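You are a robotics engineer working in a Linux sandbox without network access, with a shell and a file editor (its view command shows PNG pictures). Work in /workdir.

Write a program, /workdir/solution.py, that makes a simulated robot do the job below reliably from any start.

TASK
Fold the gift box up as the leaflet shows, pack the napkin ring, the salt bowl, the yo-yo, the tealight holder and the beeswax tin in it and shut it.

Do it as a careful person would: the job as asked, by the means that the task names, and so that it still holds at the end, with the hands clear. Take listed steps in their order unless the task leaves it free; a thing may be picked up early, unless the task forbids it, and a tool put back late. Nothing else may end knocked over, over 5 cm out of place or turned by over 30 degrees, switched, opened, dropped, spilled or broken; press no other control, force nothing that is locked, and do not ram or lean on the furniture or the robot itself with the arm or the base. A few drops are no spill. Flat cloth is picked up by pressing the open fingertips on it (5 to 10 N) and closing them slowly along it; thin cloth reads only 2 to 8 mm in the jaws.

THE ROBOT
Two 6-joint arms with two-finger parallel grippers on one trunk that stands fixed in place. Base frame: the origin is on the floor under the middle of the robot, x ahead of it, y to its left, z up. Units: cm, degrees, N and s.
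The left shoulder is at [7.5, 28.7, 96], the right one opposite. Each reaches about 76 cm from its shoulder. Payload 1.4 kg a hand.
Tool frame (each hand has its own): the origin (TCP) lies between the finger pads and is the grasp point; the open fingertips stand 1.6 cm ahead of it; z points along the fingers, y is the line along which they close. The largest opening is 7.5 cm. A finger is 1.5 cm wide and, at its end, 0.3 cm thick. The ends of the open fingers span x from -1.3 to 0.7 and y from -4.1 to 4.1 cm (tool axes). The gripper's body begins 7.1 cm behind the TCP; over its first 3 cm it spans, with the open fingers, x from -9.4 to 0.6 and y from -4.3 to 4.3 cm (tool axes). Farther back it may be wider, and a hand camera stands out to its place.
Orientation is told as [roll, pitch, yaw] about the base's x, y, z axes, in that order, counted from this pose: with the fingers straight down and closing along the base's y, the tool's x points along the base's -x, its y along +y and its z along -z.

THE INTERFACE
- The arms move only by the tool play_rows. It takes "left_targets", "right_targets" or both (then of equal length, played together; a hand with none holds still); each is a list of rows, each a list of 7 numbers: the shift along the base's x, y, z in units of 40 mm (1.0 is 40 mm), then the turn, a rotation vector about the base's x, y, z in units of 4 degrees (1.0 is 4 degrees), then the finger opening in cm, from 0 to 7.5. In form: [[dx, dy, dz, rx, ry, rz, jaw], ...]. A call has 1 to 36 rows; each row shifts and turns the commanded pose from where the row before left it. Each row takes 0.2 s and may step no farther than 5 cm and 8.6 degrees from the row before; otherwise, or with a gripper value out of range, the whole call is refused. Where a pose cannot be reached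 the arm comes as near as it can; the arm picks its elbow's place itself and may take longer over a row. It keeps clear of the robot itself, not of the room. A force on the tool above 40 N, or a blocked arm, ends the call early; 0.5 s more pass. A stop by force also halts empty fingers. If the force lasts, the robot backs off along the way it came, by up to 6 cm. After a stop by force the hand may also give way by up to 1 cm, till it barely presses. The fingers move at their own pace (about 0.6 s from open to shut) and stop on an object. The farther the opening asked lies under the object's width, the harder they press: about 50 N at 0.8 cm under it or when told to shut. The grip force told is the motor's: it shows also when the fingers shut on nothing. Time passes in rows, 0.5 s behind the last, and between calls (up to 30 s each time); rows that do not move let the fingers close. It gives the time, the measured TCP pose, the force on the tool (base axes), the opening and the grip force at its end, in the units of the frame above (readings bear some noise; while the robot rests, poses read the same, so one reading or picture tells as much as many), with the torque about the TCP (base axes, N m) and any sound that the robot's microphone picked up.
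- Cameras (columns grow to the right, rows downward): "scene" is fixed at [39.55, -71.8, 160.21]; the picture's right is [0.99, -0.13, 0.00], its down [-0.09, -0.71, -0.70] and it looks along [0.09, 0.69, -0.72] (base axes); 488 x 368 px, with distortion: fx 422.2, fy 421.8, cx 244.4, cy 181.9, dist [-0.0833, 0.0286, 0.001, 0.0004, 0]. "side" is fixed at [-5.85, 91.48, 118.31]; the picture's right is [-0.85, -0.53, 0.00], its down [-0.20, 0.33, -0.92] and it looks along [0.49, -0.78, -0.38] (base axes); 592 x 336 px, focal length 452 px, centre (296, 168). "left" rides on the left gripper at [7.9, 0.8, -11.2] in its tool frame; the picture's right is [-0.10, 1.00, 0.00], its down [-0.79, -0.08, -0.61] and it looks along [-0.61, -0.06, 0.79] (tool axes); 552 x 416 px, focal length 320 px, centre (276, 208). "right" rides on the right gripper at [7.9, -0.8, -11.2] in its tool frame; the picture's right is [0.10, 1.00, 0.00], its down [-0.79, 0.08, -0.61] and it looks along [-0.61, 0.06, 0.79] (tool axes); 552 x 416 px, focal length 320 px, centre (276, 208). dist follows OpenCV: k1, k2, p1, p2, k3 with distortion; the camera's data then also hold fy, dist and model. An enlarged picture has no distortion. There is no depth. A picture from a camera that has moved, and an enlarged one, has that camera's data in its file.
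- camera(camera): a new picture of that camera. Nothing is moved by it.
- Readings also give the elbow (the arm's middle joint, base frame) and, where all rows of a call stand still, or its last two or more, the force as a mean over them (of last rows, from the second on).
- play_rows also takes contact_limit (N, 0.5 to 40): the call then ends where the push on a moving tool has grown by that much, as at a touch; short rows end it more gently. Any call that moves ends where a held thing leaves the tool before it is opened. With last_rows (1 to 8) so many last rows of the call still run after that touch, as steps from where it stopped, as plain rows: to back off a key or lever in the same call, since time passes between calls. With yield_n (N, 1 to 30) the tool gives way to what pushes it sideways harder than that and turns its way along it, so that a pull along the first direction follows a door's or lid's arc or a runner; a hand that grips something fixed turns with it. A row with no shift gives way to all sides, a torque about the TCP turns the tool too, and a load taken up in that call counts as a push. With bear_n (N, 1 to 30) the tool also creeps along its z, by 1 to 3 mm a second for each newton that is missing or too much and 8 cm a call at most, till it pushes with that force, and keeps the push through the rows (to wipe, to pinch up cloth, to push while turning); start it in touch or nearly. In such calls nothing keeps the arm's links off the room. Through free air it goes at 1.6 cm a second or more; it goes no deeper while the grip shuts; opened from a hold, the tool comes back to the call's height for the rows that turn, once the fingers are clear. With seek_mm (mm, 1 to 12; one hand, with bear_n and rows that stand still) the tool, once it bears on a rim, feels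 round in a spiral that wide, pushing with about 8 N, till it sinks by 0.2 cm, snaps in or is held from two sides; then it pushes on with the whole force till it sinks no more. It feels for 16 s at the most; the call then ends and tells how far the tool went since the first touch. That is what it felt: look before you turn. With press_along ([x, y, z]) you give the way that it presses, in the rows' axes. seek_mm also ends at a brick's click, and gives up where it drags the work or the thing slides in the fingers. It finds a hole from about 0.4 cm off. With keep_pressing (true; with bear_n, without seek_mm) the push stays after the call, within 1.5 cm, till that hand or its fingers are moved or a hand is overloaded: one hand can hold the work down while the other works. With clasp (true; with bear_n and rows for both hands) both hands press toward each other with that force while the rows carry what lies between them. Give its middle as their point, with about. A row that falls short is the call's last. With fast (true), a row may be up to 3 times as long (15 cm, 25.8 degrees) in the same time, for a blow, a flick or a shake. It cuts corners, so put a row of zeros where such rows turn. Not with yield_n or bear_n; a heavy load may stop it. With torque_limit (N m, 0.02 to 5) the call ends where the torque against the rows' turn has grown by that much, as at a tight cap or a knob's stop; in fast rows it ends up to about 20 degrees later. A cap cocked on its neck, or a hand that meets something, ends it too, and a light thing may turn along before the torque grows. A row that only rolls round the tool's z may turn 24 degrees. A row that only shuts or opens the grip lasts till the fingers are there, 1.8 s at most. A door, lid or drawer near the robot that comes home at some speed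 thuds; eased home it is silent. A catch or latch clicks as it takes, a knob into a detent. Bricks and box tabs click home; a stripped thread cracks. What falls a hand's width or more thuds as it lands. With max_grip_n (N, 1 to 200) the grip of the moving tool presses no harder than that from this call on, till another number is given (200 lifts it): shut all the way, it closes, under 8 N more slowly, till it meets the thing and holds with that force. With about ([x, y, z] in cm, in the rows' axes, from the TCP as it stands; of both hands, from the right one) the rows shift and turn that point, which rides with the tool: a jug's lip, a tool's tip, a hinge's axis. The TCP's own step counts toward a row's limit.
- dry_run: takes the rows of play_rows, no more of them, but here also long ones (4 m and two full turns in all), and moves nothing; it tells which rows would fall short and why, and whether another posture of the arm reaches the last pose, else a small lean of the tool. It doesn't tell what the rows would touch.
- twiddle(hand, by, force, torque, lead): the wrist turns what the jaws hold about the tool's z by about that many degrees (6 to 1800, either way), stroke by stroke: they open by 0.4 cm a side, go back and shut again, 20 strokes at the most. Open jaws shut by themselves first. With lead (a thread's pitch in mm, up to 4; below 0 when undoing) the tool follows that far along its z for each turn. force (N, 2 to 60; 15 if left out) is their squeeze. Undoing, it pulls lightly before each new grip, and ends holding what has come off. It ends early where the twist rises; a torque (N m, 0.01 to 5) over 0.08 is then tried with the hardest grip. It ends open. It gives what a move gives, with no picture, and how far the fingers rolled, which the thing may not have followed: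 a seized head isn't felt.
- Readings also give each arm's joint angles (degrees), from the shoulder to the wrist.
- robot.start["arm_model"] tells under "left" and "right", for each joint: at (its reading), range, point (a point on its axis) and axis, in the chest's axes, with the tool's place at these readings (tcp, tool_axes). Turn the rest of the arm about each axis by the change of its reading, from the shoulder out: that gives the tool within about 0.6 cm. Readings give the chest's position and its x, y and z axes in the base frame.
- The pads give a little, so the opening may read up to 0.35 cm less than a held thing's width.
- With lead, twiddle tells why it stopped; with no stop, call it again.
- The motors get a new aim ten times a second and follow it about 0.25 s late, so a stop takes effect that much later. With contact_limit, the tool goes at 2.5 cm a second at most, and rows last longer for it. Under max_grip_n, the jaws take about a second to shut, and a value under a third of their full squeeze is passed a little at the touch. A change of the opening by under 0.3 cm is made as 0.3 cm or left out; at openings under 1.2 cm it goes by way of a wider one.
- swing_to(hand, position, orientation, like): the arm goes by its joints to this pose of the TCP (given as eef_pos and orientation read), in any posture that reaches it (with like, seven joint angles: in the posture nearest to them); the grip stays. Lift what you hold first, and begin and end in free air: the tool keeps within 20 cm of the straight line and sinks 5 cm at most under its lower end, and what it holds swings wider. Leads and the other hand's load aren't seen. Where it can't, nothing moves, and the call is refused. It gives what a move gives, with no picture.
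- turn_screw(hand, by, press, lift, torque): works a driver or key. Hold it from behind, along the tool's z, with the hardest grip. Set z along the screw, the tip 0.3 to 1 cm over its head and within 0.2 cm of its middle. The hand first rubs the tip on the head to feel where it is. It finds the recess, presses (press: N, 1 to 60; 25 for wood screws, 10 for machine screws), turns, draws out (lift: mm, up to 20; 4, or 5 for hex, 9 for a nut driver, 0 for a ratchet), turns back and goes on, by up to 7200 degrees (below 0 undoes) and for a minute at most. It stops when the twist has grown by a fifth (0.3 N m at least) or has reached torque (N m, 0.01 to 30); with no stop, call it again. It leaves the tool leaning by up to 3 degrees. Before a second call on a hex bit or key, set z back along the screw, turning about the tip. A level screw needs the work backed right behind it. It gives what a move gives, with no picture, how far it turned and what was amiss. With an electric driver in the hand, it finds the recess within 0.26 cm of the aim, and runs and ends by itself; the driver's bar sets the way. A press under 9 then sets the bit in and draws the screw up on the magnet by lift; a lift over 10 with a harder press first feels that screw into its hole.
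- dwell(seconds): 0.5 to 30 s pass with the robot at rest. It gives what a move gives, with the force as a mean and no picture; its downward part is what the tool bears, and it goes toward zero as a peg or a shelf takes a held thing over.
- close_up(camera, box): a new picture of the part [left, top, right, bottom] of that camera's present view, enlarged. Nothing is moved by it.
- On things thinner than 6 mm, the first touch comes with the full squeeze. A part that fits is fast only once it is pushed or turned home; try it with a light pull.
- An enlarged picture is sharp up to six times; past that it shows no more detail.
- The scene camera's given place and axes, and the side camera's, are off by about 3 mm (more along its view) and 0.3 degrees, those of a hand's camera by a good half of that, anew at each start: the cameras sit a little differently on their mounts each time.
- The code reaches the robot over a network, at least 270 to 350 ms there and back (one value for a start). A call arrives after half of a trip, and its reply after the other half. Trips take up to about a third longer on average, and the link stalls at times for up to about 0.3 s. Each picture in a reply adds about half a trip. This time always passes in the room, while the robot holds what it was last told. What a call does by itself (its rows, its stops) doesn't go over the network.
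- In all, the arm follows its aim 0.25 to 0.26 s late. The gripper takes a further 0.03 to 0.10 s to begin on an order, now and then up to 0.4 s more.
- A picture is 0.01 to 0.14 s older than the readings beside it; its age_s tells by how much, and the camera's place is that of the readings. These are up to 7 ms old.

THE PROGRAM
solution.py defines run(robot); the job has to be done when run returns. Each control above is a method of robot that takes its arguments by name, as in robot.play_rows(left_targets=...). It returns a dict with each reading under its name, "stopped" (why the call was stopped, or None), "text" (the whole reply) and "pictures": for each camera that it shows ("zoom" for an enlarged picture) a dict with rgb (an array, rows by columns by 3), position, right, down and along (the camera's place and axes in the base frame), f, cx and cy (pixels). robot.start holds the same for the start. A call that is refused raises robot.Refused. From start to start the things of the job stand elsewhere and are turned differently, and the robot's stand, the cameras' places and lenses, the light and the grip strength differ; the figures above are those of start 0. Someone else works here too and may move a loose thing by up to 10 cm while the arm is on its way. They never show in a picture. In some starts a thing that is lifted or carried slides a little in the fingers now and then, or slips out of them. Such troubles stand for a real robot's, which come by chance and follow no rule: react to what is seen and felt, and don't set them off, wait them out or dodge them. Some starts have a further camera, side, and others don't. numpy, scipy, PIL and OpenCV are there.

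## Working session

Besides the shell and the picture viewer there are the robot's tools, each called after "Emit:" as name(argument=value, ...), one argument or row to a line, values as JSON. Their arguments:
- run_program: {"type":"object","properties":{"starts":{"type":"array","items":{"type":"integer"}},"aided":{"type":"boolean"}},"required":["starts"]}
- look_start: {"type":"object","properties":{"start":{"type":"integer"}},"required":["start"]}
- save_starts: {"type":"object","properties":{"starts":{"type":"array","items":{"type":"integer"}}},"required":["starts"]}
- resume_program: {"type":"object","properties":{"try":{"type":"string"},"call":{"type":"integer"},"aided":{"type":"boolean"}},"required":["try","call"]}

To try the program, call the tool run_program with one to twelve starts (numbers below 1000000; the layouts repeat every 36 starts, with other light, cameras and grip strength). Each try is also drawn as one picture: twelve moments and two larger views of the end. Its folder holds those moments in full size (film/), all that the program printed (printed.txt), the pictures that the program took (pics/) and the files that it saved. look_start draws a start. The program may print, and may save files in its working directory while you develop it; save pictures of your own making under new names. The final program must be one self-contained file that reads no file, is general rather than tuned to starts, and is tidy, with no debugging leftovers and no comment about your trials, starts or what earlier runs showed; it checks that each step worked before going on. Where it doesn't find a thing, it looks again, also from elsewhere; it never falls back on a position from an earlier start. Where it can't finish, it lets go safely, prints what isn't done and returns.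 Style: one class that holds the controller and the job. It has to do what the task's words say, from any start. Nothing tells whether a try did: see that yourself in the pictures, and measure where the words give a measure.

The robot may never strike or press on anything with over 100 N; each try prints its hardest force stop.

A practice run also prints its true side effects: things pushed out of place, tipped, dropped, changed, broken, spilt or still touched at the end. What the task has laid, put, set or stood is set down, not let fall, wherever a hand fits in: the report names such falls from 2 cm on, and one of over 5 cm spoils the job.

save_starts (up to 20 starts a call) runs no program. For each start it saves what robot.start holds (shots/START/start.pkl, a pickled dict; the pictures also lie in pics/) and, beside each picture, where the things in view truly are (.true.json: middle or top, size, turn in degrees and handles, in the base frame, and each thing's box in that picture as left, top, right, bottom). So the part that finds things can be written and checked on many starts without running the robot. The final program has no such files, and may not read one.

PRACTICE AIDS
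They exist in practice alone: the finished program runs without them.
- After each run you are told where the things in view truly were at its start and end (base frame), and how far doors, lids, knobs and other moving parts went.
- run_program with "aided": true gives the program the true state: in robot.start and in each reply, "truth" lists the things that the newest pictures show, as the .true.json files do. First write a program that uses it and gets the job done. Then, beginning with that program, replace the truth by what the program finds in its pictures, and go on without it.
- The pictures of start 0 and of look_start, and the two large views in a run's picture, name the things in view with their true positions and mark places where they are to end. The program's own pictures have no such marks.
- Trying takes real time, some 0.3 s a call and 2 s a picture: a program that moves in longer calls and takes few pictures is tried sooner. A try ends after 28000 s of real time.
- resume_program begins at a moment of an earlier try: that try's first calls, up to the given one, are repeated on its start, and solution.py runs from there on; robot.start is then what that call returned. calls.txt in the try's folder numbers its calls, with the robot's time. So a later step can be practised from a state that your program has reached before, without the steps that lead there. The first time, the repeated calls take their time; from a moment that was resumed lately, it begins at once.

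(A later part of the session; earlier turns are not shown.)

```bash
cd /workdir && cat src/6_tray.py src/7_lid.py src/8_job.py src/9_run.py
```

```text
    # --------------------------------------------------------------------------- folding the tray

    def depth(self):
        """How far from the robot the table is free."""
        return self.backdrop[abs(self.backdrop[:, 1] - 17) < 28, 0].min()

    def bench(self):
        """Where both hands can work on the box, between the robot and the leaflet."""
        return on_table(np.clip(self.depth() - 21, 35, 39), 7.5)

    def bench_for_side(self, g):
        return on_table(min(self.bench()[0, 3], 38), 14) if g > 0 else on_table(37.5, 14, 8)

    def drawn_nearer(self):
        return self.box @ pose(p=(min(40 - self.box[0, 3], 0) / self.box[0, 0], 0, 0))

    def workspace(self):
        """Points on all of the table that the box, and the hand before its front wall, will pass over."""
        stops = [self.box, self.drawn_nearer(), self.bench_for_side(1), self.bench()]
        points = [box_points(a @ nudge(t * offset(inv(a) @ b)), {})
                  for a, b in zip(stops, stops[1:]) for t in np.linspace(0, 1, 5)]
        points.append(box_points(station(43, -9, 36), TRAY))
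        points.append(apply(self.bench(), list(itertools.product(range(-9, 2), range(-32, -19), [0]))))
        return np.vstack(points)

    def draw_nearer(self):
        """Pulls the flat blank toward the robot with two fingertips behind its far edge."""
        goal = self.drawn_nearer()
        shift = (inv(self.box) @ goal)[:3, 3]

        def keys(dip, along):
            return [Key(R=pointing(0, dip, 180), at=(15.8, along, 5), tip=(0.6, 0), width=7.5, squeeze=0),
                    Key(by=(0, 0, -3.8)), Key(by=(0, 0, -1.4), speed=0.3), Key(push=(0, 0, -2)),
                    Key(by=shift - (1.8, 0, 0), speed=0.6)]

        self.frame = self.box
        hand, *way = max(itertools.product(HANDS, range(45, 81, 5), (6, 4, 8)),
                         key=lambda w: min(self.ease(w[0], keys(*w[1:])), 3) + w[1] / 50 - abs(w[2] - 6) / 4)
        self.park(OTHER[hand])
        self.travel(hand, keys(*way)[0])
        self.move(hand, *keys(*way), Key(by=(0.5, 0, 2), push=(0, 0, 0)), Key(by=(0, 0, 4)))
        self.box = goal

    def side_hinge(self, g):
        """The frame on a side's crease, with x toward the box's middle."""
        return self.box @ pose(rz(90 + 90 * g), (9.15 * g, 0, 0))

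    def plan_stroke(self, g):
        """The best way to lift a side by its edge: hand, flip, place along the crease and roll; or None."""
        self.frame = self.side_hinge(g)
        rolls = (30, 38, 46) if self.folds[f'{FLANK[g]} side'] > 6 else (30,)
        ways = []
        for hand, flip, along, roll in itertools.product(HANDS, (1, -1), (0, -3, 3, -6, 6), rolls):
            ease = self.ease(hand, [Key(R=upright(flip, angle), at=(2.3, along, 0.3), tip=(0, flip),
                                        width=width, push=(0, 0, -18)) for angle, width in ((-4, 7.5), (roll, 7))])
            if ease > 0.3:
                ways.append((min(ease, 3) - abs(along) / 10 + roll / 10, hand, flip, along, roll))
        return max(ways)[1:] if ways else None

    def stroke(self, g, hand, flip, along, roll, grip):
        """Holds the floor down with one finger and lifts the side's edge with the other one's pad."""
        angle = self.folds[f'{FLANK[g]} side']
        inside = min(2.6, 7.1 - WALL * cos(angle))
        self.park(OTHER[hand])
        self.frame = self.side_hinge(g)
        self.travel(hand, Key(R=upright(flip, -3), at=(inside, along, 4 + WALL * sin(angle)), tip=(0, flip),
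                              width=7.5, squeeze=0))
        self.touch_down(hand, (inside, along, THICKNESS), 12 + grip / 2)
        self.move(hand, Key(R=upright(flip, -4)), Key(width=inside + WALL * cos(angle) - 0.3, squeeze=6, rows=2),
                  hold=2, max_grip_n=grip)
        width = self.opening(hand)
        self.move(hand, Key(R=upright(flip), width=width),
                  Key(R=upright(flip, roll), by=(-1, 0, 0), width=width - 1.6, turn=5), hold=20)
        self.move(hand, Key(tip=(0, 0), width=7.5, squeeze=0, push=(0, 0, 0)), Key(by=(0, 0, 7)))

    def slide_box(self, goal):
        """Takes the box by a standing side and slides it to the goal."""
        shift = goal @ inv(self.box)

        def merit(g, hand, flip, along, roll, pitch):
            keys = [Key(R=M[:3, :3] @ upright(flip, roll, pitch), at=apply(M, (-1, along, 1.5)), tip=(0, 0),
                        width=7) for M in (self.side_hinge(g), shift @ self.side_hinge(g))]
            return min(self.ease(hand, keys), 4) - abs(pitch) / 50 - abs(along + 4 * g) / 20 - abs(roll + 8) / 9

        self.frame = np.eye(4)
        standing = [g for g, flank in FLANK.items() if self.folds[f'{flank} side'] > 38]
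        g, hand, flip, along, roll, pitch = max(
            itertools.product(standing, HANDS, (1, -1), (0, 4, -4, 7, -7), (-8, 0), (0, -20, 20)),
            key=lambda way: merit(*way))
        R, at = upright(flip, roll, pitch), ry(roll) @ (0, along, 1.5)
        self.park(OTHER[hand])
        self.frame = self.side_hinge(g)
        self.travel(hand, Key(R=R, at=at + (-1, 0, 6), tip=(0, 0), width=7, squeeze=0))
        self.move(hand, Key(by=(0, 0, -6)), Key(at=at, width=0, rows=5), hold=6, max_grip_n=30)
        self.box, self.frame = goal, shift @ self.frame
        self.move(hand, Key(R=R, at=at + (0, 0, 0.1), speed=1, turn=2.5), Key(at=at, rows=2),
                  Key(by=(-1, 0, 0), width=7, rows=4), Key(by=(0, 0, 7)))
        self.look(hand, {f'{FLANK[g]} side': (0, 95)})

    def raise_sides(self):
        """Lifts both sides stroke by stroke, bringing the blank to where the arm can do it."""
        sides = {g: f'{flank} side' for g, flank in FLANK.items()}
        grips = itertools.cycle((14, 18, 11))
        self.look('left', dict.fromkeys(sides.values(), (0, 90)))
        for _ in range(24):
            angles = {g: self.folds[side] for g, side in sides.items()}
            standing = max(angles.values()) > 38
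            low = sorted((g for g in sides if angles[g] < (25 if standing else 38)), key=lambda g: -g - angles[g])
            if not low:
                return
            g, way = next(((g, way) for g in low if (way := self.plan_stroke(g))), (low[0], None))
            cramped = cKDTree(self.backdrop).query(box_points(self.box, self.folds))[0].min() < 3.5
            if standing and (cramped or not way):
                self.slide_box(self.bench_for_side(g))
            elif way:
                self.stroke(g, *way, next(grips) if angles[g] < 6 else 11)
                self.look(way[0], {sides[g]: (0, 90)})
            else:
                self.draw_nearer()
                self.look('left')
        raise RuntimeError("the sides don't stay up")

    def crease_side(self, g):
        """Holds the floor down and bends a side far over, so that it springs back to upright."""
        side = f'{FLANK[g]} side'

        def key(angle):
            x, _, z = ry(angle) @ (-WALL, 0, 0) + ry(max(angle, 90)) @ (1.6, 0, -0.2)
            return Key(at=(g * (9.15 - x), -3.5, z + THICKNESS / 2),
                       push=np.clip((angle - 55) / 9, 0, 8) * np.array((-g * sin(angle), 0, cos(angle))))

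        if norm(offset(inv(self.box) @ self.bench()) / (2, 3, 1, 1, 1, 6)) > 1:
            self.slide_box(self.bench())
        start = key(self.folds[side])['at']
        self.park('left')
        self.travel('right', Key(R=facing('right'), at=np.add(start, (1.2 * g, 0, 4)), tip=(0.6, -g),
                                 width=4, squeeze=0))
        self.travel('left', Key(R=facing('left'), at=(0, 9, 8), tip=(0.6, 0), width=7, squeeze=0))
        self.touch_down('left', (0, 9, THICKNESS), 16)
        self.move('right', Key(by=(0, 0, -4)), *map(key, np.linspace(self.folds[side], 160, 24)), hold=28)
        self.move('right', *[Key(key(angle), push=(0, 0, 0)) for angle in range(140, 70, -10)], Key(by=(0, 0, 5)))
        self.let_go('left')
        self.folds[side] = 88
        self.park('right')
        self.look('left', {side: (0, 105)}, toward=(0.4 * g, 0, -1))
        if self.folds[side] < 80:
            raise RuntimeError(f'the {side} sinks back')

    def hold_side(self, hand, g, along):
        """Grips a side, leaning it out a little, and holds the box down by it."""
        self.travel(hand, Key(R=facing(hand, 6 * g), at=(9.6 * g, along, 7.5), tip=(0.6, 0), width=4, squeeze=0))
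        self.move(hand, Key(at=(9.25 * g, along, 1)), Key(width=0, rows=3), hold=4, max_grip_n=40)
        if not 0.05 < self.opening(hand) < 0.6:
            raise RuntimeError(f'the {FLANK[g]} side is not in the jaws')
        self.move(hand, Key(push=(0, 0, -14)))

    def fold_ear(self, g, e):
        """Swings an ear in and well past the square, while the other hand holds its side."""
        hand = 'left' if e > 0 else 'right'
        ear = f'{FLANK[g]} {END[e]} ear'

        def key(angle, z=2.5):
            return Key(at=(g * (9.15 - 3.6 * sin(angle)), e * (9.33 + 3.6 * cos(angle)), z))

        first = self.folds.get(ear, 0) - 50
        self.park(OTHER[hand])
        self.travel(hand, Key(key(first, 7.5), R=facing(hand), tip=(-0.6, 0), width=0, squeeze=0))
        self.hold_side(OTHER[hand], g, -6.5 * e)
        self.move(hand, *map(key, np.linspace(first, 150, 20)), hold=25)
        self.move(hand, *map(key, (125, 100, 80, 60, 45)), key(45, 7.5))
        self.let_go(OTHER[hand])
        self.folds[ear] = 90
        self.park(OTHER[hand])
        self.look(hand)

    @staticmethod
    def front_key(y, z, roll, width, push=(0, 0, 0), **more):
        """The jaws astride the front wall; y and z place the inner finger, from the wall's foot."""
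        return Key(R=rz(90) @ upright(1, roll), at=(0, y - 9.65, z), tip=(0, 1), width=width, push=push,
                   speed=0.8, **more)

    def raise_front(self):
        """Gets the fingers under the front wall, tipping the box if need be, and stands it up."""
        key = self.front_key
        self.park('left')
        if self.folds.get('inner', 0) > 25:
            self.travel('right', key(-0.5, 11, -35, 6, squeeze=0))
            self.hold_side('left', -1, 3)
            self.move('right', key(-0.5, 7, -35, 6), key(4.3, 7, -35, 6, (0, 3, 0)))
            return
        self.travel('right', key(-13, 7, -45, 0, squeeze=0))
        self.hold_side('left', -1, 3)
        self.move('right', key(-12.5, 2, -55, 0), key(-12, 1.2, -55, 0))
        self.move('left', Key(push=(0, 0, -1)), Key(R=rx(-14) @ facing('left'), at=(-9.15, 3.4, 2.8), speed=0.3))
        self.move('right', key(-6.8, 1.2, -55, 0), key(-6.3, 3.3, -55, 0))
        self.move('left', Key(R=facing('left', 1), at=(-9.15, 3, 1), speed=0.3), Key(push=(0, 0, -18)))
        self.move('right', key(-4.6, 5.6, -48, 0), key(-1.9, 7.1, -38, 2), key(0.9, 7.8, -28, 5, (0, 3, 0)),
                  key(2.7, 7.5, -20, 6, (0, 3, -2)))

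    def roll_front(self):
        """Rolls the wall's inner half down over the ears and squeezes the two halves together."""
        key = self.front_key
        self.move('right', key(4, 5.2, -15, 6, (0, 1, -6)), Key(rows=10),
                  *[key(*way, (0, 0, -6)) for way in ((3.8, 3.4, -5, 4.4), (3.4, 2, 0, 3.7), (3, 1, 0, 3.2))])
        for grip in (15, 25, 45):
            self.move('right', key(1.2, 1, 0, 1.4, (0, 0, -3), squeeze=2, rows=3), hold=3, max_grip_n=grip)
        self.wait(5)

    def sink_tabs(self):
        """Slides the jaws down the squeezed wall, which draws the tabs into their slots."""
        self.move('right', Key(tip=(0, 0), push=(0, 0, -5), rows=4), max_grip_n=15)
        self.move('right', Key(at=(0, -9.3, 0.7), push=(0, 0, -20), speed=0.15), hold=2, max_grip_n=11)
        self.move('right', Key(push=(0, 0, -3)), Key(width=1.25, squeeze=0), Key(rows=3), Key(width=3, rows=6))

    def grip_front(self, z):
        self.move('right', Key(at=(0, -9.3, z), push=(0, 0, 0)), Key(width=0.9, squeeze=0.9, rows=3),
                  hold=4, max_grip_n=45)
        if not 0.6 < self.opening('right') < 1.3:
            raise RuntimeError('the front wall is not in the jaws')

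    def above_front(self):
        self.travel('right', Key(self.front_key(0.35, 8, 0, 4, squeeze=0), tip=(0, 0)))

    def fold_front(self):
        """Rolls the front wall over the ears and presses it down until its tabs click into the floor."""
        self.look_at_front()
        if self.folds['front'] < 75:
            self.heard.clear()
            self.raise_front()
            self.roll_front()
            self.sink_tabs()
        else:
            self.above_front()
        self.folds.update(TRAY)
        self.grip_front(1.8)
        self.sink_tabs()
        self.free_hands()
        self.park('left')
        self.travel('right', Key(R=upright(-1), at=(0, -9.3, 8), tip=(0, 0), width=7.5, squeeze=0))
        self.touch_down('right', (0, -9.3, 5.2), 26)
        self.move('right', Key(rows=5))
        self.let_go('right')
        self.look_at_front()
        if self.heard.count('click') < 2 or self.folds['front'] < 75:
            raise RuntimeError("the front wall's tabs have not clicked home")

    def look_at_front(self):
        """Tells whether the front wall lies flat, has sprung back part of the way, or stands."""
        self.park('left')
        shapes = (0, 0, 0), (25, 0, 0), (52, 0, 0), (52, 52, 60), (90, 90, 90)
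        self.look_among('right', [dict(zip(('front', 'top', 'inner'), shape)) for shape in shapes])

    def fold_back(self):
        """Stands the tray on its back wall for a while, which bends that wall up."""
        def keys(pitch, along):
            hinge = np.array((0, 9.65, THICKNESS / 2))
            return [Key(R=upright(1, 0, pitch - tilt), at=hinge + rx(-tilt) @ ((-9.15, along, 2.2) - hinge),
                        tip=(0, 0), push=np.array((0, 0.2, -1)) * np.interp(tilt, (0, 60, 90), (0, 3, 14)))
                    for tilt in range(0, 96, 5)]

        self.park('right')
        self.look('left')
        way = max(itertools.starmap(keys, itertools.product((36, 30, 42), (3, 1))),
                  key=lambda way: min(self.ease('left', way), 1.5))
        self.travel('left', Key(way[0], at=way[0]['at'] + (0, 0, 6), width=4, squeeze=0))
        self.move('left', way[0], Key(width=0, rows=3), hold=4, max_grip_n=50)
        self.move('left', *way)
        self.wait(8)
        self.move('left', *way[::-1])
        self.let_go('left')
        self.folds['back'] = 33
        self.look('left', {'back': (0, 60)}, of=('floor', 'lid'), toward=(0.3, 0, -1))
        if self.folds['back'] < 18:
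            raise RuntimeError('the back wall sinks back')

    # ---------------------------------------------------------------------------- folding the lid

    def panel(self, name, **folds):
        return panel_poses({**self.folds, **folds})[INDEX[name]]

    def bring_tray(self, *goal):
        """Takes the tray by its front wall to a station, and keeps hold of it."""
        self.park('left')
        if not self.tray_held:
            self.box = on_table(*self.box[:2, 3], yaw_of(self.box))
            self.look('right')
            self.above_front()
            self.grip_front(0.8)
            self.tray_held = True
        now = (*apply(self.box, (0, -9.8, 0))[:2], yaw_of(self.box), atan2(*self.box[2, 1:3]))
        self.frame = np.eye(4)
        self.move('right', Key(push=(0, 0, -1)), *[self.tray_key(station(*at)) for at in np.linspace(now, goal, 9)[1:]],
                  Key(push=(0, 0, -6)))
        self.frame = self.box = station(*goal)

    @staticmethod
    def tray_key(box):
        return Key(R=box[:3, :3] @ rz(90) @ upright(1), at=apply(box, (0, -9.3, 0.8)), speed=1, turn=3)

    def best_station(self, keys, *ranges):
        """The station, out of these ranges, at which the left arm has most room for the keys."""
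        def merit(place):
            self.frame = self.box = station(*place)
            return min(self.ease('left', keys), self.ease('right', [self.tray_key(np.eye(4))]), 3) - place[3] / 60

        box = self.box
        best = max(itertools.product(*ranges), key=merit)
        self.frame = self.box = box
        return best

    def look_at_lid(self, name, toward):
        self.move('left', Key(width=5, squeeze=0, tip=(0, 0)))
        self.look('left', {'back': (15, 50), name: (0, 110)}, ('lid', 'left wing', 'right wing', 'flap'), toward, 30)
        return self.folds[name]

    def bend_keys(self, name, R, at, out, top):
        """Keys that lead the jaws onto a panel's faces, round its crease, and back and off."""
        def key(angle, shift=0, **more):
            M = self.panel(name, **{name: angle})
            return Key(R=M[:3, :3] @ R, at=apply(M, np.add(at, shift)), **more)

        now = self.folds.get(name, 0)
        return ([key(now, out, width=5, squeeze=0, tip=(0, 0)), key(now), Key(width=0, rows=4)],
                [*map(key, np.linspace(now, top, 28))],
                [*map(key, np.linspace(top, 0.6 * top, 11)), Key(width=2.5, rows=2), key(0.6 * top, out)])

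    def bend(self, name, onto, around, off):
        self.travel('left', onto[0])
        self.move('left', *onto[1:], hold=3, max_grip_n=40)
        if not 0.05 < self.opening('left') < 0.7:
            raise RuntimeError(f'the {name} is not in the jaws')
        self.move('left', *around, hold=28)
        self.move('left', *off)

    def pinch_keys(self, g, gap):
        """Keys that lead the jaws round the lid's edge and a standing wing, shut them, and lead them off."""
        lid = self.panel('lid')
        R = axes((-g * sin(14 - 6 * g), -cos(14 - 6 * g), 0), (0, 0, -g))

        def key(inward, y, z, roll, width, squeeze=0, **pace):
            return Key(R=lid[:3, :3] @ ry(g * roll) @ R, at=apply(lid, (g * (8.7 - inward), y, z)),
                       tip=(0.6, g), width=width, squeeze=squeeze, **pace)

        return ([key(2.5, 38.5, -1.5, 10, 7.5), key(2.5, 29, -1.3, 10, 7.5), key(4.3, 29, -0.3, 40, 7.5)],
                [key(4.3, 29, 0, roll, width, width - gap, turn=3)
                 for roll, width in ((40, 6.1), (30, 4.7), (20, 3.4), (10, 2.3), (0, gap + 0.1))],
                [key(4.3, 29, 0, 5, 3.5), key(4, 29, -1, 15, 7.5), key(3, 29, -1, 15, 7.5), key(3, 39, -1, 15, 7.5)])

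    def fold_wing(self, g):
        """Bends a wing up, then pinches it nearly flat onto the lid, until it stays square."""
        wing = f'{FLANK[g]} wing'

        def bending():
            return self.bend_keys(wing, axes((0, -1, 0), (0, 0, -g)), (11.1 * g, 29.3, 0.15), (0, 5.5, 0), 143)

        keys = sum(bending(), [])[::3] + sum(self.pinch_keys(g, 1.6), [])
        self.bring_tray(*self.best_station(keys, (43, 41), (-9, -6), (36, 28, 20), range(8, 39, 6)))
        for gap in (None, 1.6, 1.3, 1.0, 0.8):
            angle = self.look_at_lid(wing, (0, -0.8, -1))
            if angle > 90.5:
                return
            if angle < 72:
                self.bend(wing, *bending())
                self.folds[wing] = 84
            else:
                onto, shut, off = self.pinch_keys(g, gap or 1.6)
                self.travel('left', onto[0])
                self.move('left', *onto[1:], shut[0], Key(rows=4), *shut[1:3], max_grip_n=14)
                self.move('left', *shut[3:], hold=30, max_grip_n=28 if self.opening('left') < 4.6 else 14)
                self.move('left', *off)
                self.folds[wing] = 93
        if self.look_at_lid(wing, (0, -0.8, -1)) < 88:
            raise RuntimeError(f'the {wing} springs back')

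    def fold_flap(self):
        """Bends the flap well past the square."""
        def bending():
            return self.bend_keys('flap', axes((sin(40), -cos(40), 0), (0, 0, -1)), (3, 34.5, 0.15), (-2, 4.5, 0), 120)

        self.bring_tray(*self.best_station(sum(bending(), [])[::3], (41, 43), (-6, -9), (0, 6), (0, 6, 12)))
        for _ in range(3):
            if self.look_at_lid('flap', (0.6, 0, -1)) > 60:
                return
            self.bend('flap', *bending())
            self.folds['flap'] = 70
        raise RuntimeError('the flap springs back')

    def lid_key(self, back, lid, dip, gap=0.1, tilt=0, **more):
        """The shut fingers on the lid's outside."""
        M = inv(station(0, 0, 0)) @ station(0, 0, 0, tilt) @ self.panel('lid', back=back, lid=lid)
        return Key(R=pointing(-90, dip, 80), at=apply(M, (0, 27, -gap)), tip=(0, 0), width=0, squeeze=0, **more)

    def crease_lid(self):
        """Pushes the lid up and over for a while, so that it stays high enough to get behind it."""
        tilt = max(55 - self.folds['back'], 12)
        self.bring_tray(*LAST_STATION, tilt)
        self.frame = station(*LAST_STATION)
        self.move('left', Key(width=0, squeeze=0))
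        self.travel('left', self.lid_key(self.folds['back'] - 1, 0, 25, 2.5, tilt))
        way = ((55 - tilt, 0, 25, tilt), (44, 2, 25, 11), (54, 8, 30, 0), (63, 16, 40, 0), (72, 28, 45, 0), (80, 38, 45, 0))
        self.move_both({'left': [self.lid_key(*at, tilt=tilt) for *at, tilt in way],
                        'right': [self.tray_key(inv(self.frame) @ station(*LAST_STATION, at[3])) for at in way]})
        self.box = self.frame
        self.wait(10)
        self.move('left', self.lid_key(72, 28, 45), self.lid_key(58, 22, 40), self.lid_key(40, 15, 25), Key(by=(0, 3, -1)))
        self.folds.update(back=40, lid=9)
        self.let_go('right')
        self.park('left')

    # ------------------------------------------------------------------------ packing and shutting

    def pack(self):
        """Sets the gifts on the tray's floor: the ring in the middle and the others round it."""
        self.park('left')
        self.look('right')
        for _ in range(12):
            if len(self.packed) == len(GIFTS):
                return
            hand, name, choice = next(self.ways_to_pack(), (None,) * 3)
            if not hand:
                raise RuntimeError('no gift can be reached')
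            self.park(OTHER[hand])
            if self.transfer(hand, name, *choice):
                self.packed.add(name)
        raise RuntimeError('the gifts keep slipping')

    def ways_to_pack(self):
        taken = [apply(inv(self.box), self.gifts[name][:3, 3])[:2] for name in self.packed]
        for hand, name in itertools.product(HANDS[::-1], GIFTS):
            if name not in self.packed:
                places = [(0, 0.25)] if name == 'napkin ring' else itertools.product((-4.6, 4.6), (4.6, -4.1))
                for x, y in places:
                    if all(norm(other - (x, y)) > 4 for other in taken):
                        turns = np.arange(0, 360, 90 if 'square' in GIFTS[name] else 15)
                        choice = self.plan_grasp(hand, name, self.box @ pose(rz(turns), (x, y, THICKNESS)))
                        if choice:
                            yield hand, name, choice

    @staticmethod
    def tuck_key(y, z, inward=0, upward=0):
        return Key(R=pointing(85, 55, 270), at=(0, y, z), push=(0, inward, upward), tip=(0, 0), width=0,
                   squeeze=0, speed=0.5)

    def swing_lid(self):
        """Pushes the lid over from behind until its wings have entered the tray."""
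        back, lid = self.folds['back'], self.folds['lid']
        way = [(45, 12, 25), (58, 18, 35), (72, 22, 45), (85, 28, 45), (90, 40, 45), (90, 50, 45), (90, 60, 45)]
        way = [(max(b, back), max(l, lid), dip if lid < 25 else 45) for b, l, dip in way] + [(90, 70, 45)]
        self.move('left', Key(width=0, squeeze=0))
        self.travel('left', self.lid_key(back, lid, way[0][2], 2.5))
        self.move('left', *[self.lid_key(*at, speed=1) for at in way], hold=10)
        self.folds.update(back=90, lid=70)

    def shut(self):
        """Swings the lid over with one hand, tucks the flap in with the other and presses the lid home."""
        self.park('left')
        self.move('right', Key(width=0, squeeze=0))
        self.look('right', {'back': (25, 90), 'lid': (0, 70)}, toward=(0.5, 0, -1))
        self.travel('right', self.tuck_key(-17, 8))
        self.swing_lid()
        self.look('right', {'lid': (60, 80)}, toward=(0.3, 0.5, -1))
        _, y, z = apply(self.panel('flap'), (0, 36.97, 0))
        self.travel('right', self.tuck_key(y - 2.5, z - 0.8))
        way = ((70, 0, y, z - 0.9), (70, 0, -9.3, z - 1.2, 2), (70, 0, -7.6, 7, 4, 1), (74, 2, -7.5, 6, 4, 2),
               (77, 5, -7.6, 5.6, 4, 4), (80, 8, -8, 6, 3, 5), (82, 8, -8.7, 6.3, 3, 5))
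        self.move_both({'left': [self.lid_key(90, at[0], 45, push=(0, 0, -at[1]), rows=4) for at in way],
                        'right': [self.tuck_key(*at[2:]) for at in way]}, hold=2)
        self.move('right', Key(push=(0, 0, 0), by=(0, -1, 0.5), rows=4), Key(by=(0, -6, 2)))
        self.move('left', self.lid_key(90, 89, 45, speed=0.3, push=(0, 0, -5)), hold=20)
        self.move('left', Key(push=(0, 0, 0)), *[self.lid_key(90, lid, 45, 2) for lid in range(85, 14, -10)])
        self.park('left')
        self.look_among('right', [dict(back=88, lid=92, flap=88), dict(back=88, lid=75, flap=70),
                                  dict(back=42, lid=57, flap=60)], (0.5, 0.2, -1))
        if self.folds['lid'] < 85:
            raise RuntimeError('the lid springs open')

    # ----------------------------------------------------------------------------------- the job

    def steps(self):
        """The steps in the leaflet's order: what is done, how often it may be tried, and the call."""
        yield 'finding the blank', 2, self.calibrate
        yield 'finding the gifts', 2, self.survey
        yield 'making room', 4, self.make_room
        yield 'raising the sides', 5, self.raise_sides
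        for g, flank in FLANK.items():
            yield f'creasing the {flank} side', 3, self.crease_side, g
        for (g, flank), (e, end) in itertools.product(FLANK.items(), END.items()):
            yield f'folding the {flank} {end} ear', 3, self.fold_ear, g, e
        yield 'folding the front wall', 4, self.fold_front
        yield 'folding the back wall', 3, self.fold_back
        for g, flank in FLANK.items():
            yield f'folding the {flank} wing', 3, self.fold_wing, g
        yield 'folding the flap', 3, self.fold_flap
        yield 'creasing the lid', 3, self.crease_lid
        yield 'packing the gifts', 4, self.pack
        yield 'shutting the lid', 4, self.shut

    def attempt(self, title, tries, step, *arguments):
        """Carries a step out; where it fails, frees the hands and begins again. Tells whether it worked."""
        for _ in range(tries):
            try:
                step(*arguments)
                return True
            except (RuntimeError, self.robot.Refused) as trouble:
                print(f'Trouble in {title}: {trouble}')
                self.free_hands()
        return False

    def work(self):
        undone = list(itertools.dropwhile(lambda step: self.attempt(*step), self.steps()))
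        if undone:
            print('Not done: ' + ', '.join(step[0] for step in undone))
        else:
            print('The box is folded, packed and shut.')


def run(robot):
    GiftBoxJob(robot).work()
```

```bash
cd /workdir && cat src/4_seeing.py src/5_gifts.py
```

```text
    # -------------------------------------------------------------------------------- seeing

    def own_fingers(self, view, hand, width):
        """The pixels of a hand's camera that its own gripper hides."""
        solids = [[(x, y, -7) for x in (1.2, -10) for y in (-6, 6)] + [(-10, y, -16) for y in (-6, 6)]]
        for g in (1, -1):
            solids.append([(x, g * (width / 2 + y), z)
                           for z, back, thick in ((1.6, -0.7, 0.3), (-3, -4.5, 1.9), (-7, -9.4, 2.6))
                           for x in (0.6, back) for y in (0, thick)])
        return grown(draw(view, [apply(inv(MOUNT[hand]), solid) for solid in solids]), 11)

    def make_view(self, camera, picture):
        rgb, f = picture['rgb'], picture['f']
        centre = np.array((picture['cx'], picture['cy'])) - 0.5
        if 'dist' in picture:
            lens, plain = (np.array([(f, 0, centre[0]), (0, fy, centre[1]), (0, 0, 1)])
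                           for fy in (picture.get('fy', f), f))
            rgb = cv2.undistort(rgb, lens, np.array(picture['dist'], float), None, plain)
        view = dict(camera=camera, rgb=cv2.GaussianBlur(rgb.astype(np.float32), (0, 0), 0.7), f=f,
                    centre=centre, pose=pose(axes(picture['along'], picture['down']), picture['position']))
        blocks = apply(inv(view['pose']), BASE_PLATE)
        hidden = draw(view, blocks[blocks[..., 2].min(1) > 1])
        if camera in HANDS:
            view['angles'] = self.angles(camera)
            view['pose'] = true_camera(camera, view['angles'], self.error[camera])
            hidden[self.own_fingers(view, camera, self.opening(camera))] = 1
        for hand in set(HANDS) - {camera}:
            ends = capsules(hand, joints(hand, self.place_of(hand))[0], self.opening(hand))
            beads = apply(inv(view['pose']), np.linspace(*ends, 12)).reshape(-1, 3)
            for bead, radius in zip(beads, np.tile(RADIUS + 1.8, 12)):
                if bead[2] > 0.3 * norm(bead):
                    cv2.circle(hidden, pixels(view, bead).astype(int), int(f * radius / bead[2]), 1, -1)
        view['clear'] = (hidden == 0).astype(np.float32)
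        colours = self.colours.get(camera) or table_and_card(view)
        if colours:
            view['table'], view['tan'] = colours
            warmth = np.array((1, 0, -view['table'][0] / view['table'][2]), np.float32)
            view['card'] = np.clip(2.5 * (view['rgb'] @ warmth) / (view['tan'] @ warmth) - 0.4, 0, 1)
        return view

    def shot(self, camera):
        return self.make_view(camera, self.robot.camera(camera=camera)['pictures'][camera])

    def viewpoints(self, hand, points, toward, distance, scatter=0.25):
        """Free postures that show the points from about this way and distance, and their merits."""
        random = np.random.default_rng(1)
        count, middle = 5000, points.mean(0)
        way = unit(unit(toward) + random.normal(size=(count, 3)) * scatter)
        away = distance * random.uniform(0.75, 1.3, (count, 1))
        cameras = pose(axes(way, random.normal(size=(count, 3))) @ rx(random.uniform(-22, -8, count))
                       @ ry(random.uniform(-15, 15, count)), middle - way * away)
        q, margin = joints(hand, cameras @ inv(MOUNT[hand]))
        kept = np.flatnonzero((margin > 9) & (abs(q[:, 4] - 90) < 60))[:250]
        if len(kept):
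            gaps = self.clearance(hand, q[kept], self.aim[hand]['width'], self.obstacles())
            kept = kept[(gaps > (3, 7, 3, 4)).all(1)]
        if not len(kept):
            if scatter > 0.9:
                raise RuntimeError(f'the {hand} hand finds no place to look from')
            return self.viewpoints(hand, points, toward, distance * 1.15, scatter + 0.2)
        clear = (~self.own_fingers(HAND_LENS, hand, self.aim[hand]['width'])).astype(np.float32)
        clear[:12] = clear[:, :12] = clear[:, -12:] = 0
        shown = sample(clear, pixels(HAND_LENS, apply(inv(cameras[kept])[:, None], points))) > 0.9
        other = OTHER[hand]
        a, b = capsules(other, self.angles(other), self.opening(other))
        eyes = cameras[kept, None, None, :3, 3]
        shown &= (segment_gap(eyes, points[:, None], a, b) > RADIUS + 1.5).all(-1)
        merit = shown.mean(1) - 0.6 * norm(way[kept] - unit(toward)) ** 2 - 0.2 * away[kept, 0] / distance
        return q[kept], merit

    def view_of(self, hand, points, toward=(0, 0, -1), distance=35):
        """Goes to a good place near by from which to see the points, and takes a picture."""
        q, merit = self.viewpoints(hand, points, toward, distance)
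        self.take_posture(hand, q[np.argmax(merit - abs(q - self.angles(hand)).max(1) / 600)])
        return self.shot(hand)

    def find_blank(self):
        """Finds the flat blank, roughly, in the pictures of all cameras."""
        for attempt in range(2):
            views = [self.shot(camera) for camera in self.robot.start['pictures']]
            views = [view for view in views if 'card' in view]
            box = search_box(views, {}) if views else None
            for view in sorted(views, key=lambda view: view['camera'] in HANDS):
                slack = 3 if view['camera'] in HANDS else 0.1
                fit = fit_box([view], box, {}, (3, 3, slack, slack, slack, 6))
                if fit.share > 0.6:
                    self.box = on_table(*fit.box[:2, 3], yaw_of(fit.box))
                    return
            for hand in HANDS:
                self.take_posture(hand, (15 + 15 * attempt, -5, 75, 78, 90, 0))
        raise RuntimeError("the box's blank is nowhere to be seen")

    def solve_errors(self, sightings, first):
        """Fits both arms' calibration and the blank's place to the sightings; gives the misfit."""
        def split(x):
            return dict(zip(HANDS, USUAL_ERROR + ERROR_SPREAD * x[3:].reshape(2, -1)))

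        def blank(x):
            return first @ pose(rz(x[2]), (x[0], x[1], 0))

        def misfit(x):
            gaps = []
            for hand, error in split(x).items():
                if sightings[hand]:
                    q, seen, weight = map(np.array, zip(*sightings[hand]))
                    off = offset(inv(true_camera(hand, q, error) @ seen) @ blank(x))
                    gaps.append(4 * (weight @ off[..., None]).ravel())
            return np.r_[np.concatenate(gaps), x]

        result = least_squares(misfit, np.zeros(3 + 2 * len(USUAL_ERROR)), method='lm', ftol=1e-3)
        self.error, self.box = split(result.x), blank(result.x)
        for hand in HANDS:
            self.aim[hand]['pose'] = true_tool(hand, self.posture[hand], self.error[hand])
        return norm(result.fun[:-len(result.x)].reshape(-1, 6)) / 4

    def calibrate(self):
        """Learns where the hands truly are, by looking at the blank from many postures."""
        self.find_blank()
        sightings, first = {hand: [] for hand in HANDS}, self.box
        for hand in HANDS:
            self.park(OTHER[hand])
            self.move(hand, Key(width=0, squeeze=0))
            outline = apply(self.box, CORNERS[(CORNERS[:, 1] < 20) & (CORNERS[:, 2] == 0)][::2])
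            q, merit = self.viewpoints(hand, outline, (0, 0, -1), 36, 0.45)
            q = q[np.argsort(-merit)[:max(len(q) * 2 // 3, 12)]]
            chosen = [0]
            while len(chosen) < 11:
                chosen.append(np.argmax(norm((q[:, None] - q[chosen]) * (1, 1, 1, 1, 1, 0.6)).min(1)))
            here = q[0]
            while chosen:
                chosen.sort(key=lambda i: abs(q[i] - here).max())
                here = q[chosen.pop(0)]
                self.take_posture(hand, here)
                view = self.shot(hand)
                if 'card' not in view:
                    continue
                fit = fit_box([view], self.box, {}, (8, 8, 8, 15, 15, 15))
                if fit.share > 0.6:
                    self.colours[hand] = view['table'], view['tan']
                    sightings[hand].append((view['angles'], inv(view['pose']) @ fit.box, fit.weight))
                    misfits = self.solve_errors(sightings, first)[-len(sightings[hand]):]
                    if misfits.max() > 2.5 and len(misfits) > 3:
                        del sightings[hand][np.argmax(misfits)]
                        self.solve_errors(sightings, first)
            if len(sightings[hand]) < 8:
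                raise RuntimeError(f"the {hand} hand's pictures of the blank don't agree")

    def box_pixels(self, view):
        return grown(draw_box(view, self.box @ panel_poses(self.folds)), 4)

    def scan(self, hand, xs, ys):
        """Views, one after the other, of what has not been seen yet of this part of the table."""
        unseen = np.array(list(itertools.product(range(*xs, 4), range(*ys, 4), [TABLE])))
        self.park(OTHER[hand])
        self.move(hand, Key(width=0, squeeze=0))
        while len(unseen) > 2:
            patch = max(norm(unseen[:, None] - unseen) < 21, key=sum)
            view = self.view_of(hand, unseen[patch], ((unseen[patch, 0].mean() - 30) / 45, 0, -1), 42)
            yield view
            clear = cv2.erode(view['clear'], np.ones((51, 51)), borderValue=0)
            seen = sample(clear, pixels(view, apply(inv(view['pose']), unseen[None])))[0] > 0.5
            unseen = unseen[~seen if seen.any() else ~patch]

    def identify(self, views):
        """Picks the gifts that are not packed yet out of the views; tells whether all are there."""
        names, groups = [name for name in GIFTS if name not in self.packed], []
        for view in views:
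            for xy, looks in spot_things(view, self.box_pixels(view)):
                group = next((g for g in groups if norm(g[0][0] - xy) < 3), None)
                if group is None:
                    groups.append(group := [])
                group.append((xy, looks, view))
        misfit = np.array([[np.percentile([unlikeness(g[1], name) for g in group], 30)
                            for group in groups] for name in names])
        self.gifts = {name: place for name, place in self.gifts.items() if name in self.packed}
        for i, j in zip(*linear_sum_assignment(misfit + [1 / len(group) for group in groups])):
            if misfit[i, j] < 3:
                xy, _, view = min(groups[j], key=lambda g: norm(g[2]['pose'][:2, 3] - g[0]))
                self.gifts[names[i]] = fit_gift(view, self.box_pixels(view), names[i], xy)
        return len(self.gifts) == len(GIFTS)

    def find_gifts(self):
        """Looks the table over until all the gifts are found."""
        views = []
        for part in (('right', (20, 73), (-42, 15)), ('left', (18, 75), (-2, 50)),
                     ('right', (18, 71), (-52, 5))):
            for view in self.scan(*part):
                views.append(view)
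                if self.identify(views):
                    return
        raise RuntimeError('not found: ' + ', '.join(set(GIFTS) - set(self.gifts)))

    def survey(self):
        """Finds the gifts, the bare table, and the leaflet and the wall behind the work."""
        views = [*self.scan('right', (20, 73), (-42, 15)), *self.scan('left', (46, 75), (14, 59))]
        if not self.identify(views):
            self.find_gifts()
        plans = [from_above(view, not_table(view) * ~self.box_pixels(view)) for view in views]
        seen = sum(shown for _, shown in plans)
        taken = sum(things * shown for things, shown in plans) > 0.6 * seen
        for place in self.gifts.values():
            taken[norm(GRID - place[:2, 3]) < 5.5] = False
        self.bare = (seen > 0) & ~taken
        behind = ndimage.binary_opening(ndimage.binary_closing(taken, iterations=2), iterations=3)
        behind = behind & (GRID[..., 0] > 42) | (GRID[..., 0] > 90)
        foot = [GRID[np.argmax(behind[:, j]), j] for j in range(0, GRID.shape[1], 4)]
        self.backdrop = np.array([(x + 0.3 * up, y, TABLE + up)
                                  for x, y in foot if -30 < y < 64 for up in range(0, 31, 3)])

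    def look(self, hand, free=(), of=('floor', 'left side', 'right side', 'front', 'back'),
             toward=(0, 0, -1), distance=36):
        """Measures the box's place, and the free folds within their ranges, with one hand's camera."""
        for attempt in range(3):
            shown = np.isin(CORNER_PANEL, [INDEX[name] for name in (*of, *free)])
            points = apply(self.box @ panel_poses(self.folds)[CORNER_PANEL], CORNERS)[shown][::2]
            view = self.view_of(hand, points, self.box[:3, :3] @ toward, distance + 7 * attempt)
            if self.measure(view, self.box, free):
                return view
            if self.level() and self.measure(view, search_box([view], self.folds), free):
                return view
        raise RuntimeError("the box doesn't look as it should")

    def look_among(self, hand, shapes, toward=(0, 0.1, -1)):
        """Finds out which of these sets of folds the box has, and measures its place."""
        view = self.view_of(hand, apply(self.box, turned((15, 0), (10, 8))), self.box[:3, :3] @ toward, 38)
        self.folds.update(max(shapes, key=lambda s: fit_box([view], self.box, {**self.folds, **s}, ON_TABLE).cover))
        if not self.measure(view, self.box, {}):
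            self.look(hand)

    def level(self):
        return self.box[2, 2] > cos(3)

    def measure(self, view, box, free):
        gifts = [apply(inv(view['pose']) @ place, turned((3.6, 0), (3.6, 2.4))) for place in self.gifts.values()]
        view = {**view, 'clear': view['clear'] * (draw(view, gifts) == 0)}
        spread = ON_TABLE if self.level() else (2, 2, 1.5, 5, 5, 6)
        fit = fit_box([view], box, self.folds, spread, free)
        doubted = {name: (0, 100) for name in fit.amiss if name in self.folds and 'ear' not in name}
        if doubted:
            other = fit_box([view], fit.box, self.folds, spread, {**dict(free), **doubted})
            fit = other if other.share > fit.share + 0.05 else fit
        if fit.share > 0.6:
            self.frame = self.box = on_table(*fit.box[:2, 3], yaw_of(fit.box)) if self.level() else fit.box
            self.folds.update(fit.folds)
        return fit.share > 0.6

    # ----------------------------------------------------------------------- handling the gifts

    def room(self, hand, poses, width, points):
        """How much room the arm has at each of these tool poses; below 0 it doesn't fit."""
        q, margin = joints(hand, poses)
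        room = np.minimum(margin, self.motor_angles(hand, poses)[1] - 1) / 5
        fits = np.flatnonzero(room > 0)
        for part in np.array_split(fits, len(fits) // 100 + 1) if len(fits) else []:
            body, table, things, arm = self.clearance(hand, q[part], width, points).T
            room[part] = np.min([room[part], body - 1, 10 * table - 2, 3 * things, arm - 2], 0)
        return np.minimum(room, 2.5)

    def plan_grasp(self, hand, name, spots):
        """The best way to take a gift to one of the spots: tool axes, grip height and spot; or None."""
        place, gift = self.gifts.pop(name), GIFTS[name]
        points = self.obstacles()
        self.gifts[name] = place
        azimuth, dip, lean = np.array(list(itertools.product(
            range(0, 360, 90 if 'square' in gift else 15), range(40, 116, 5), (0, -12, 12)))).T
        R, height = pointing(azimuth, dip, 180) @ rx(lean), 0.6 + abs(lean) / 20
        grips = pose(R, np.outer(height, (0, 0, 1)) - TIP * R[:, :, 2])
        room = self.room(hand, place @ grips, 7.5, points)
        cost = abs(dip - 78) / 40 + abs(lean) / 10
        best, choice = -np.inf, None
        for i in sorted(np.flatnonzero(room > 0), key=lambda i: cost[i] - room[i])[:150]:
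            if room[i] - cost[i] <= best:
                break
            there = np.minimum(self.room(hand, spots @ grips[i], gift['width'] + 0.6, points), room[i])
            wrist = abs(joints(hand, spots @ grips[i])[0] - joints(hand, place @ grips[i])[0])[:, 5]
            merit = np.where((there > 0) & (wrist < 120), there - cost[i] - wrist / 300, -np.inf)
            for j in np.argsort(-merit)[:3]:
                if merit[j] > best:
                    path = self.carry_path(hand, place, spots[j])
                    if self.room(hand, path @ grips[i], gift['width'], points).min() > 0:
                        best, choice = merit[j], (R[i], height[i], spots[j])
        return choice

    def check_gift(self, view, name):
        """Tells from a close view whether the gift still stands where it was taken to be."""
        was, ignored = self.gifts[name], self.box_pixels(view)
        for xy, looks in spot_things(view, ignored):
            if norm(xy - was[:2, 3]) < 3.5 and unlikeness(looks, name) < 4.5:
                moved = inv(was) @ fit_gift(view, ignored, name, xy)
                turn = (yaw_of(moved) + 45) % 90 - 45 if 'square' in GIFTS[name] else 0
                self.gifts[name] = was @ pose(rz(turn), moved[:3, 3])
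                return norm(moved[:3, 3]) < 1.2 and abs(turn) < 10
        self.find_gifts()
        return False

    def holds(self, hand, name):
        return abs(self.opening(hand) + 0.1 - GIFTS[name]['width']) < 0.55

    def transfer(self, hand, name, R, height, spot):
        """Takes a gift to the spot; tells whether it did."""
        width = GIFTS[name]['width']
        self.frame = self.gifts[name]
        self.move(hand, Key(width=7.5, squeeze=0, tip=(0, 0)))
        ready = Key(R=R, at=(0, 0, 4) - 5 * R[:, 2])
        if R[2, 2] < -sin(58):
            self.travel(hand, ready)
            view = self.shot(hand)
        else:
            view = self.view_of(hand, apply(self.frame, turned((5, 0))), distance=26)
        if not self.check_gift(view, name):
            return False
        self.frame = place = self.gifts[name]
        self.travel(hand, ready)
        self.move(hand, Key(R=R, at=(0, 0, 3.6)), Key(at=(0, 0, height), speed=0.6))
        self.carrier = hand
        self.move(hand, Key(width=width, squeeze=1.3, rows=3), hold=3, max_grip_n=25)
        if self.holds(hand, name):
            path = inv(place) @ self.carry_path(hand, place, spot) @ pose(R, (0, 0, height))
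            self.move(hand, Key(by=(0, 0, 2), speed=1), *[Key(R=M[:3, :3], at=M[:3, 3]) for M in path])
        if self.holds(hand, name):
            self.frame = spot
            self.move(hand, Key(at=(0, 0, height + 1.2), speed=1), Key(at=(0, 0, height), speed=0.3))
        arrived, self.carrier = self.holds(hand, name), None
        self.move(hand, Key(width=max(width, self.opening(hand)) + 0.7, squeeze=0, rows=3),
                  Key(rows=2), Key(by=(0, 0, 3), speed=1), Key(by=(0, 0, 4)))
        if arrived:
            self.gifts[name] = spot
        return arrived

    def carry_path(self, hand, here, there):
        """Poses that swing a gift round the shoulder between two places, over the gifts and the walls."""
        (x0, y0, z0), (x1, y1, z1) = here[:3, 3] - SHOULDER[hand], there[:3, 3] - SHOULDER[hand]
        sweep = atan2(y1, x1) - atan2(y0, x0)
        twist = sweep + (yaw_of(there @ inv(here)) - sweep + 180) % 360 - 180
        t = np.linspace(0, 1, int(max(np.hypot(x1 - x0, y1 - y0) / 1.7, abs(twist) / 5.5)) + 2)
        out = np.linspace((np.hypot(x0, y0), 0, z0 + 3.4), (np.hypot(x1, y1), 0, z1 + 3.4), len(t))
        at = apply(pose(rz(atan2(y0, x0) + t * sweep), SHOULDER[hand]), out)
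        if self.folds:
            at[:, 2] += np.interp(abs(apply(inv(self.box), at)[:, :2]).max(1), (15, 19), (3.6, 0))
        return pose(rz(t * twist) @ here[:3, :3], at)

    def make_room(self):
        """Sets aside the gifts that lie where the box is to pass, or too far off to pack."""
        needed = cKDTree(self.workspace()[:, :2])
        cells = GRID[::2, ::2].reshape(-1, 2)
        margin = (CELL * ndimage.distance_transform_edt(self.bare))[::2, ::2].ravel()
        nearest = min([self.box[0, 3] - 9] + [place[0, 3] for place in self.gifts.values()])
        cells = cells[(margin > 4) & (needed.query(cells)[0] > 5.5) & (cells[:, 0] > nearest)
                      & (abs(norm(cells - SHOULDER['right'][:2]) - 41) < 15) & (cells[:, 1] < 0)]

        def in_the_way(name):
            xy = self.gifts[name][:2, 3]
            return needed.query(xy)[0] < 4.5 or not 24 < norm(xy - SHOULDER['right'][:2]) < 58

        def choices(name):
            others = np.array([place[:2, 3] for other, place in self.gifts.items() if other != name])
            free = cells[cKDTree(others).query(cells)[0] > 8.3]
            free = free[cKDTree(self.backdrop[:, :2]).query(free)[0] > 7]
            for x, y in sorted(free, key=lambda xy: norm((xy - (48, -14)) * (0.6, 1)))[:40:13]:
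                choice = self.plan_grasp('right', name, on_table(x, y, np.arange(0, 360, 15)))
                if choice:
                    yield name, choice

        for _ in range(14):
            names = [name for name in self.gifts if in_the_way(name)]
            name, choice = next(itertools.chain.from_iterable(map(choices, names)), (None, None))
            if not name:
                return
            self.park('left')
            self.transfer('right', name, *choice)
```

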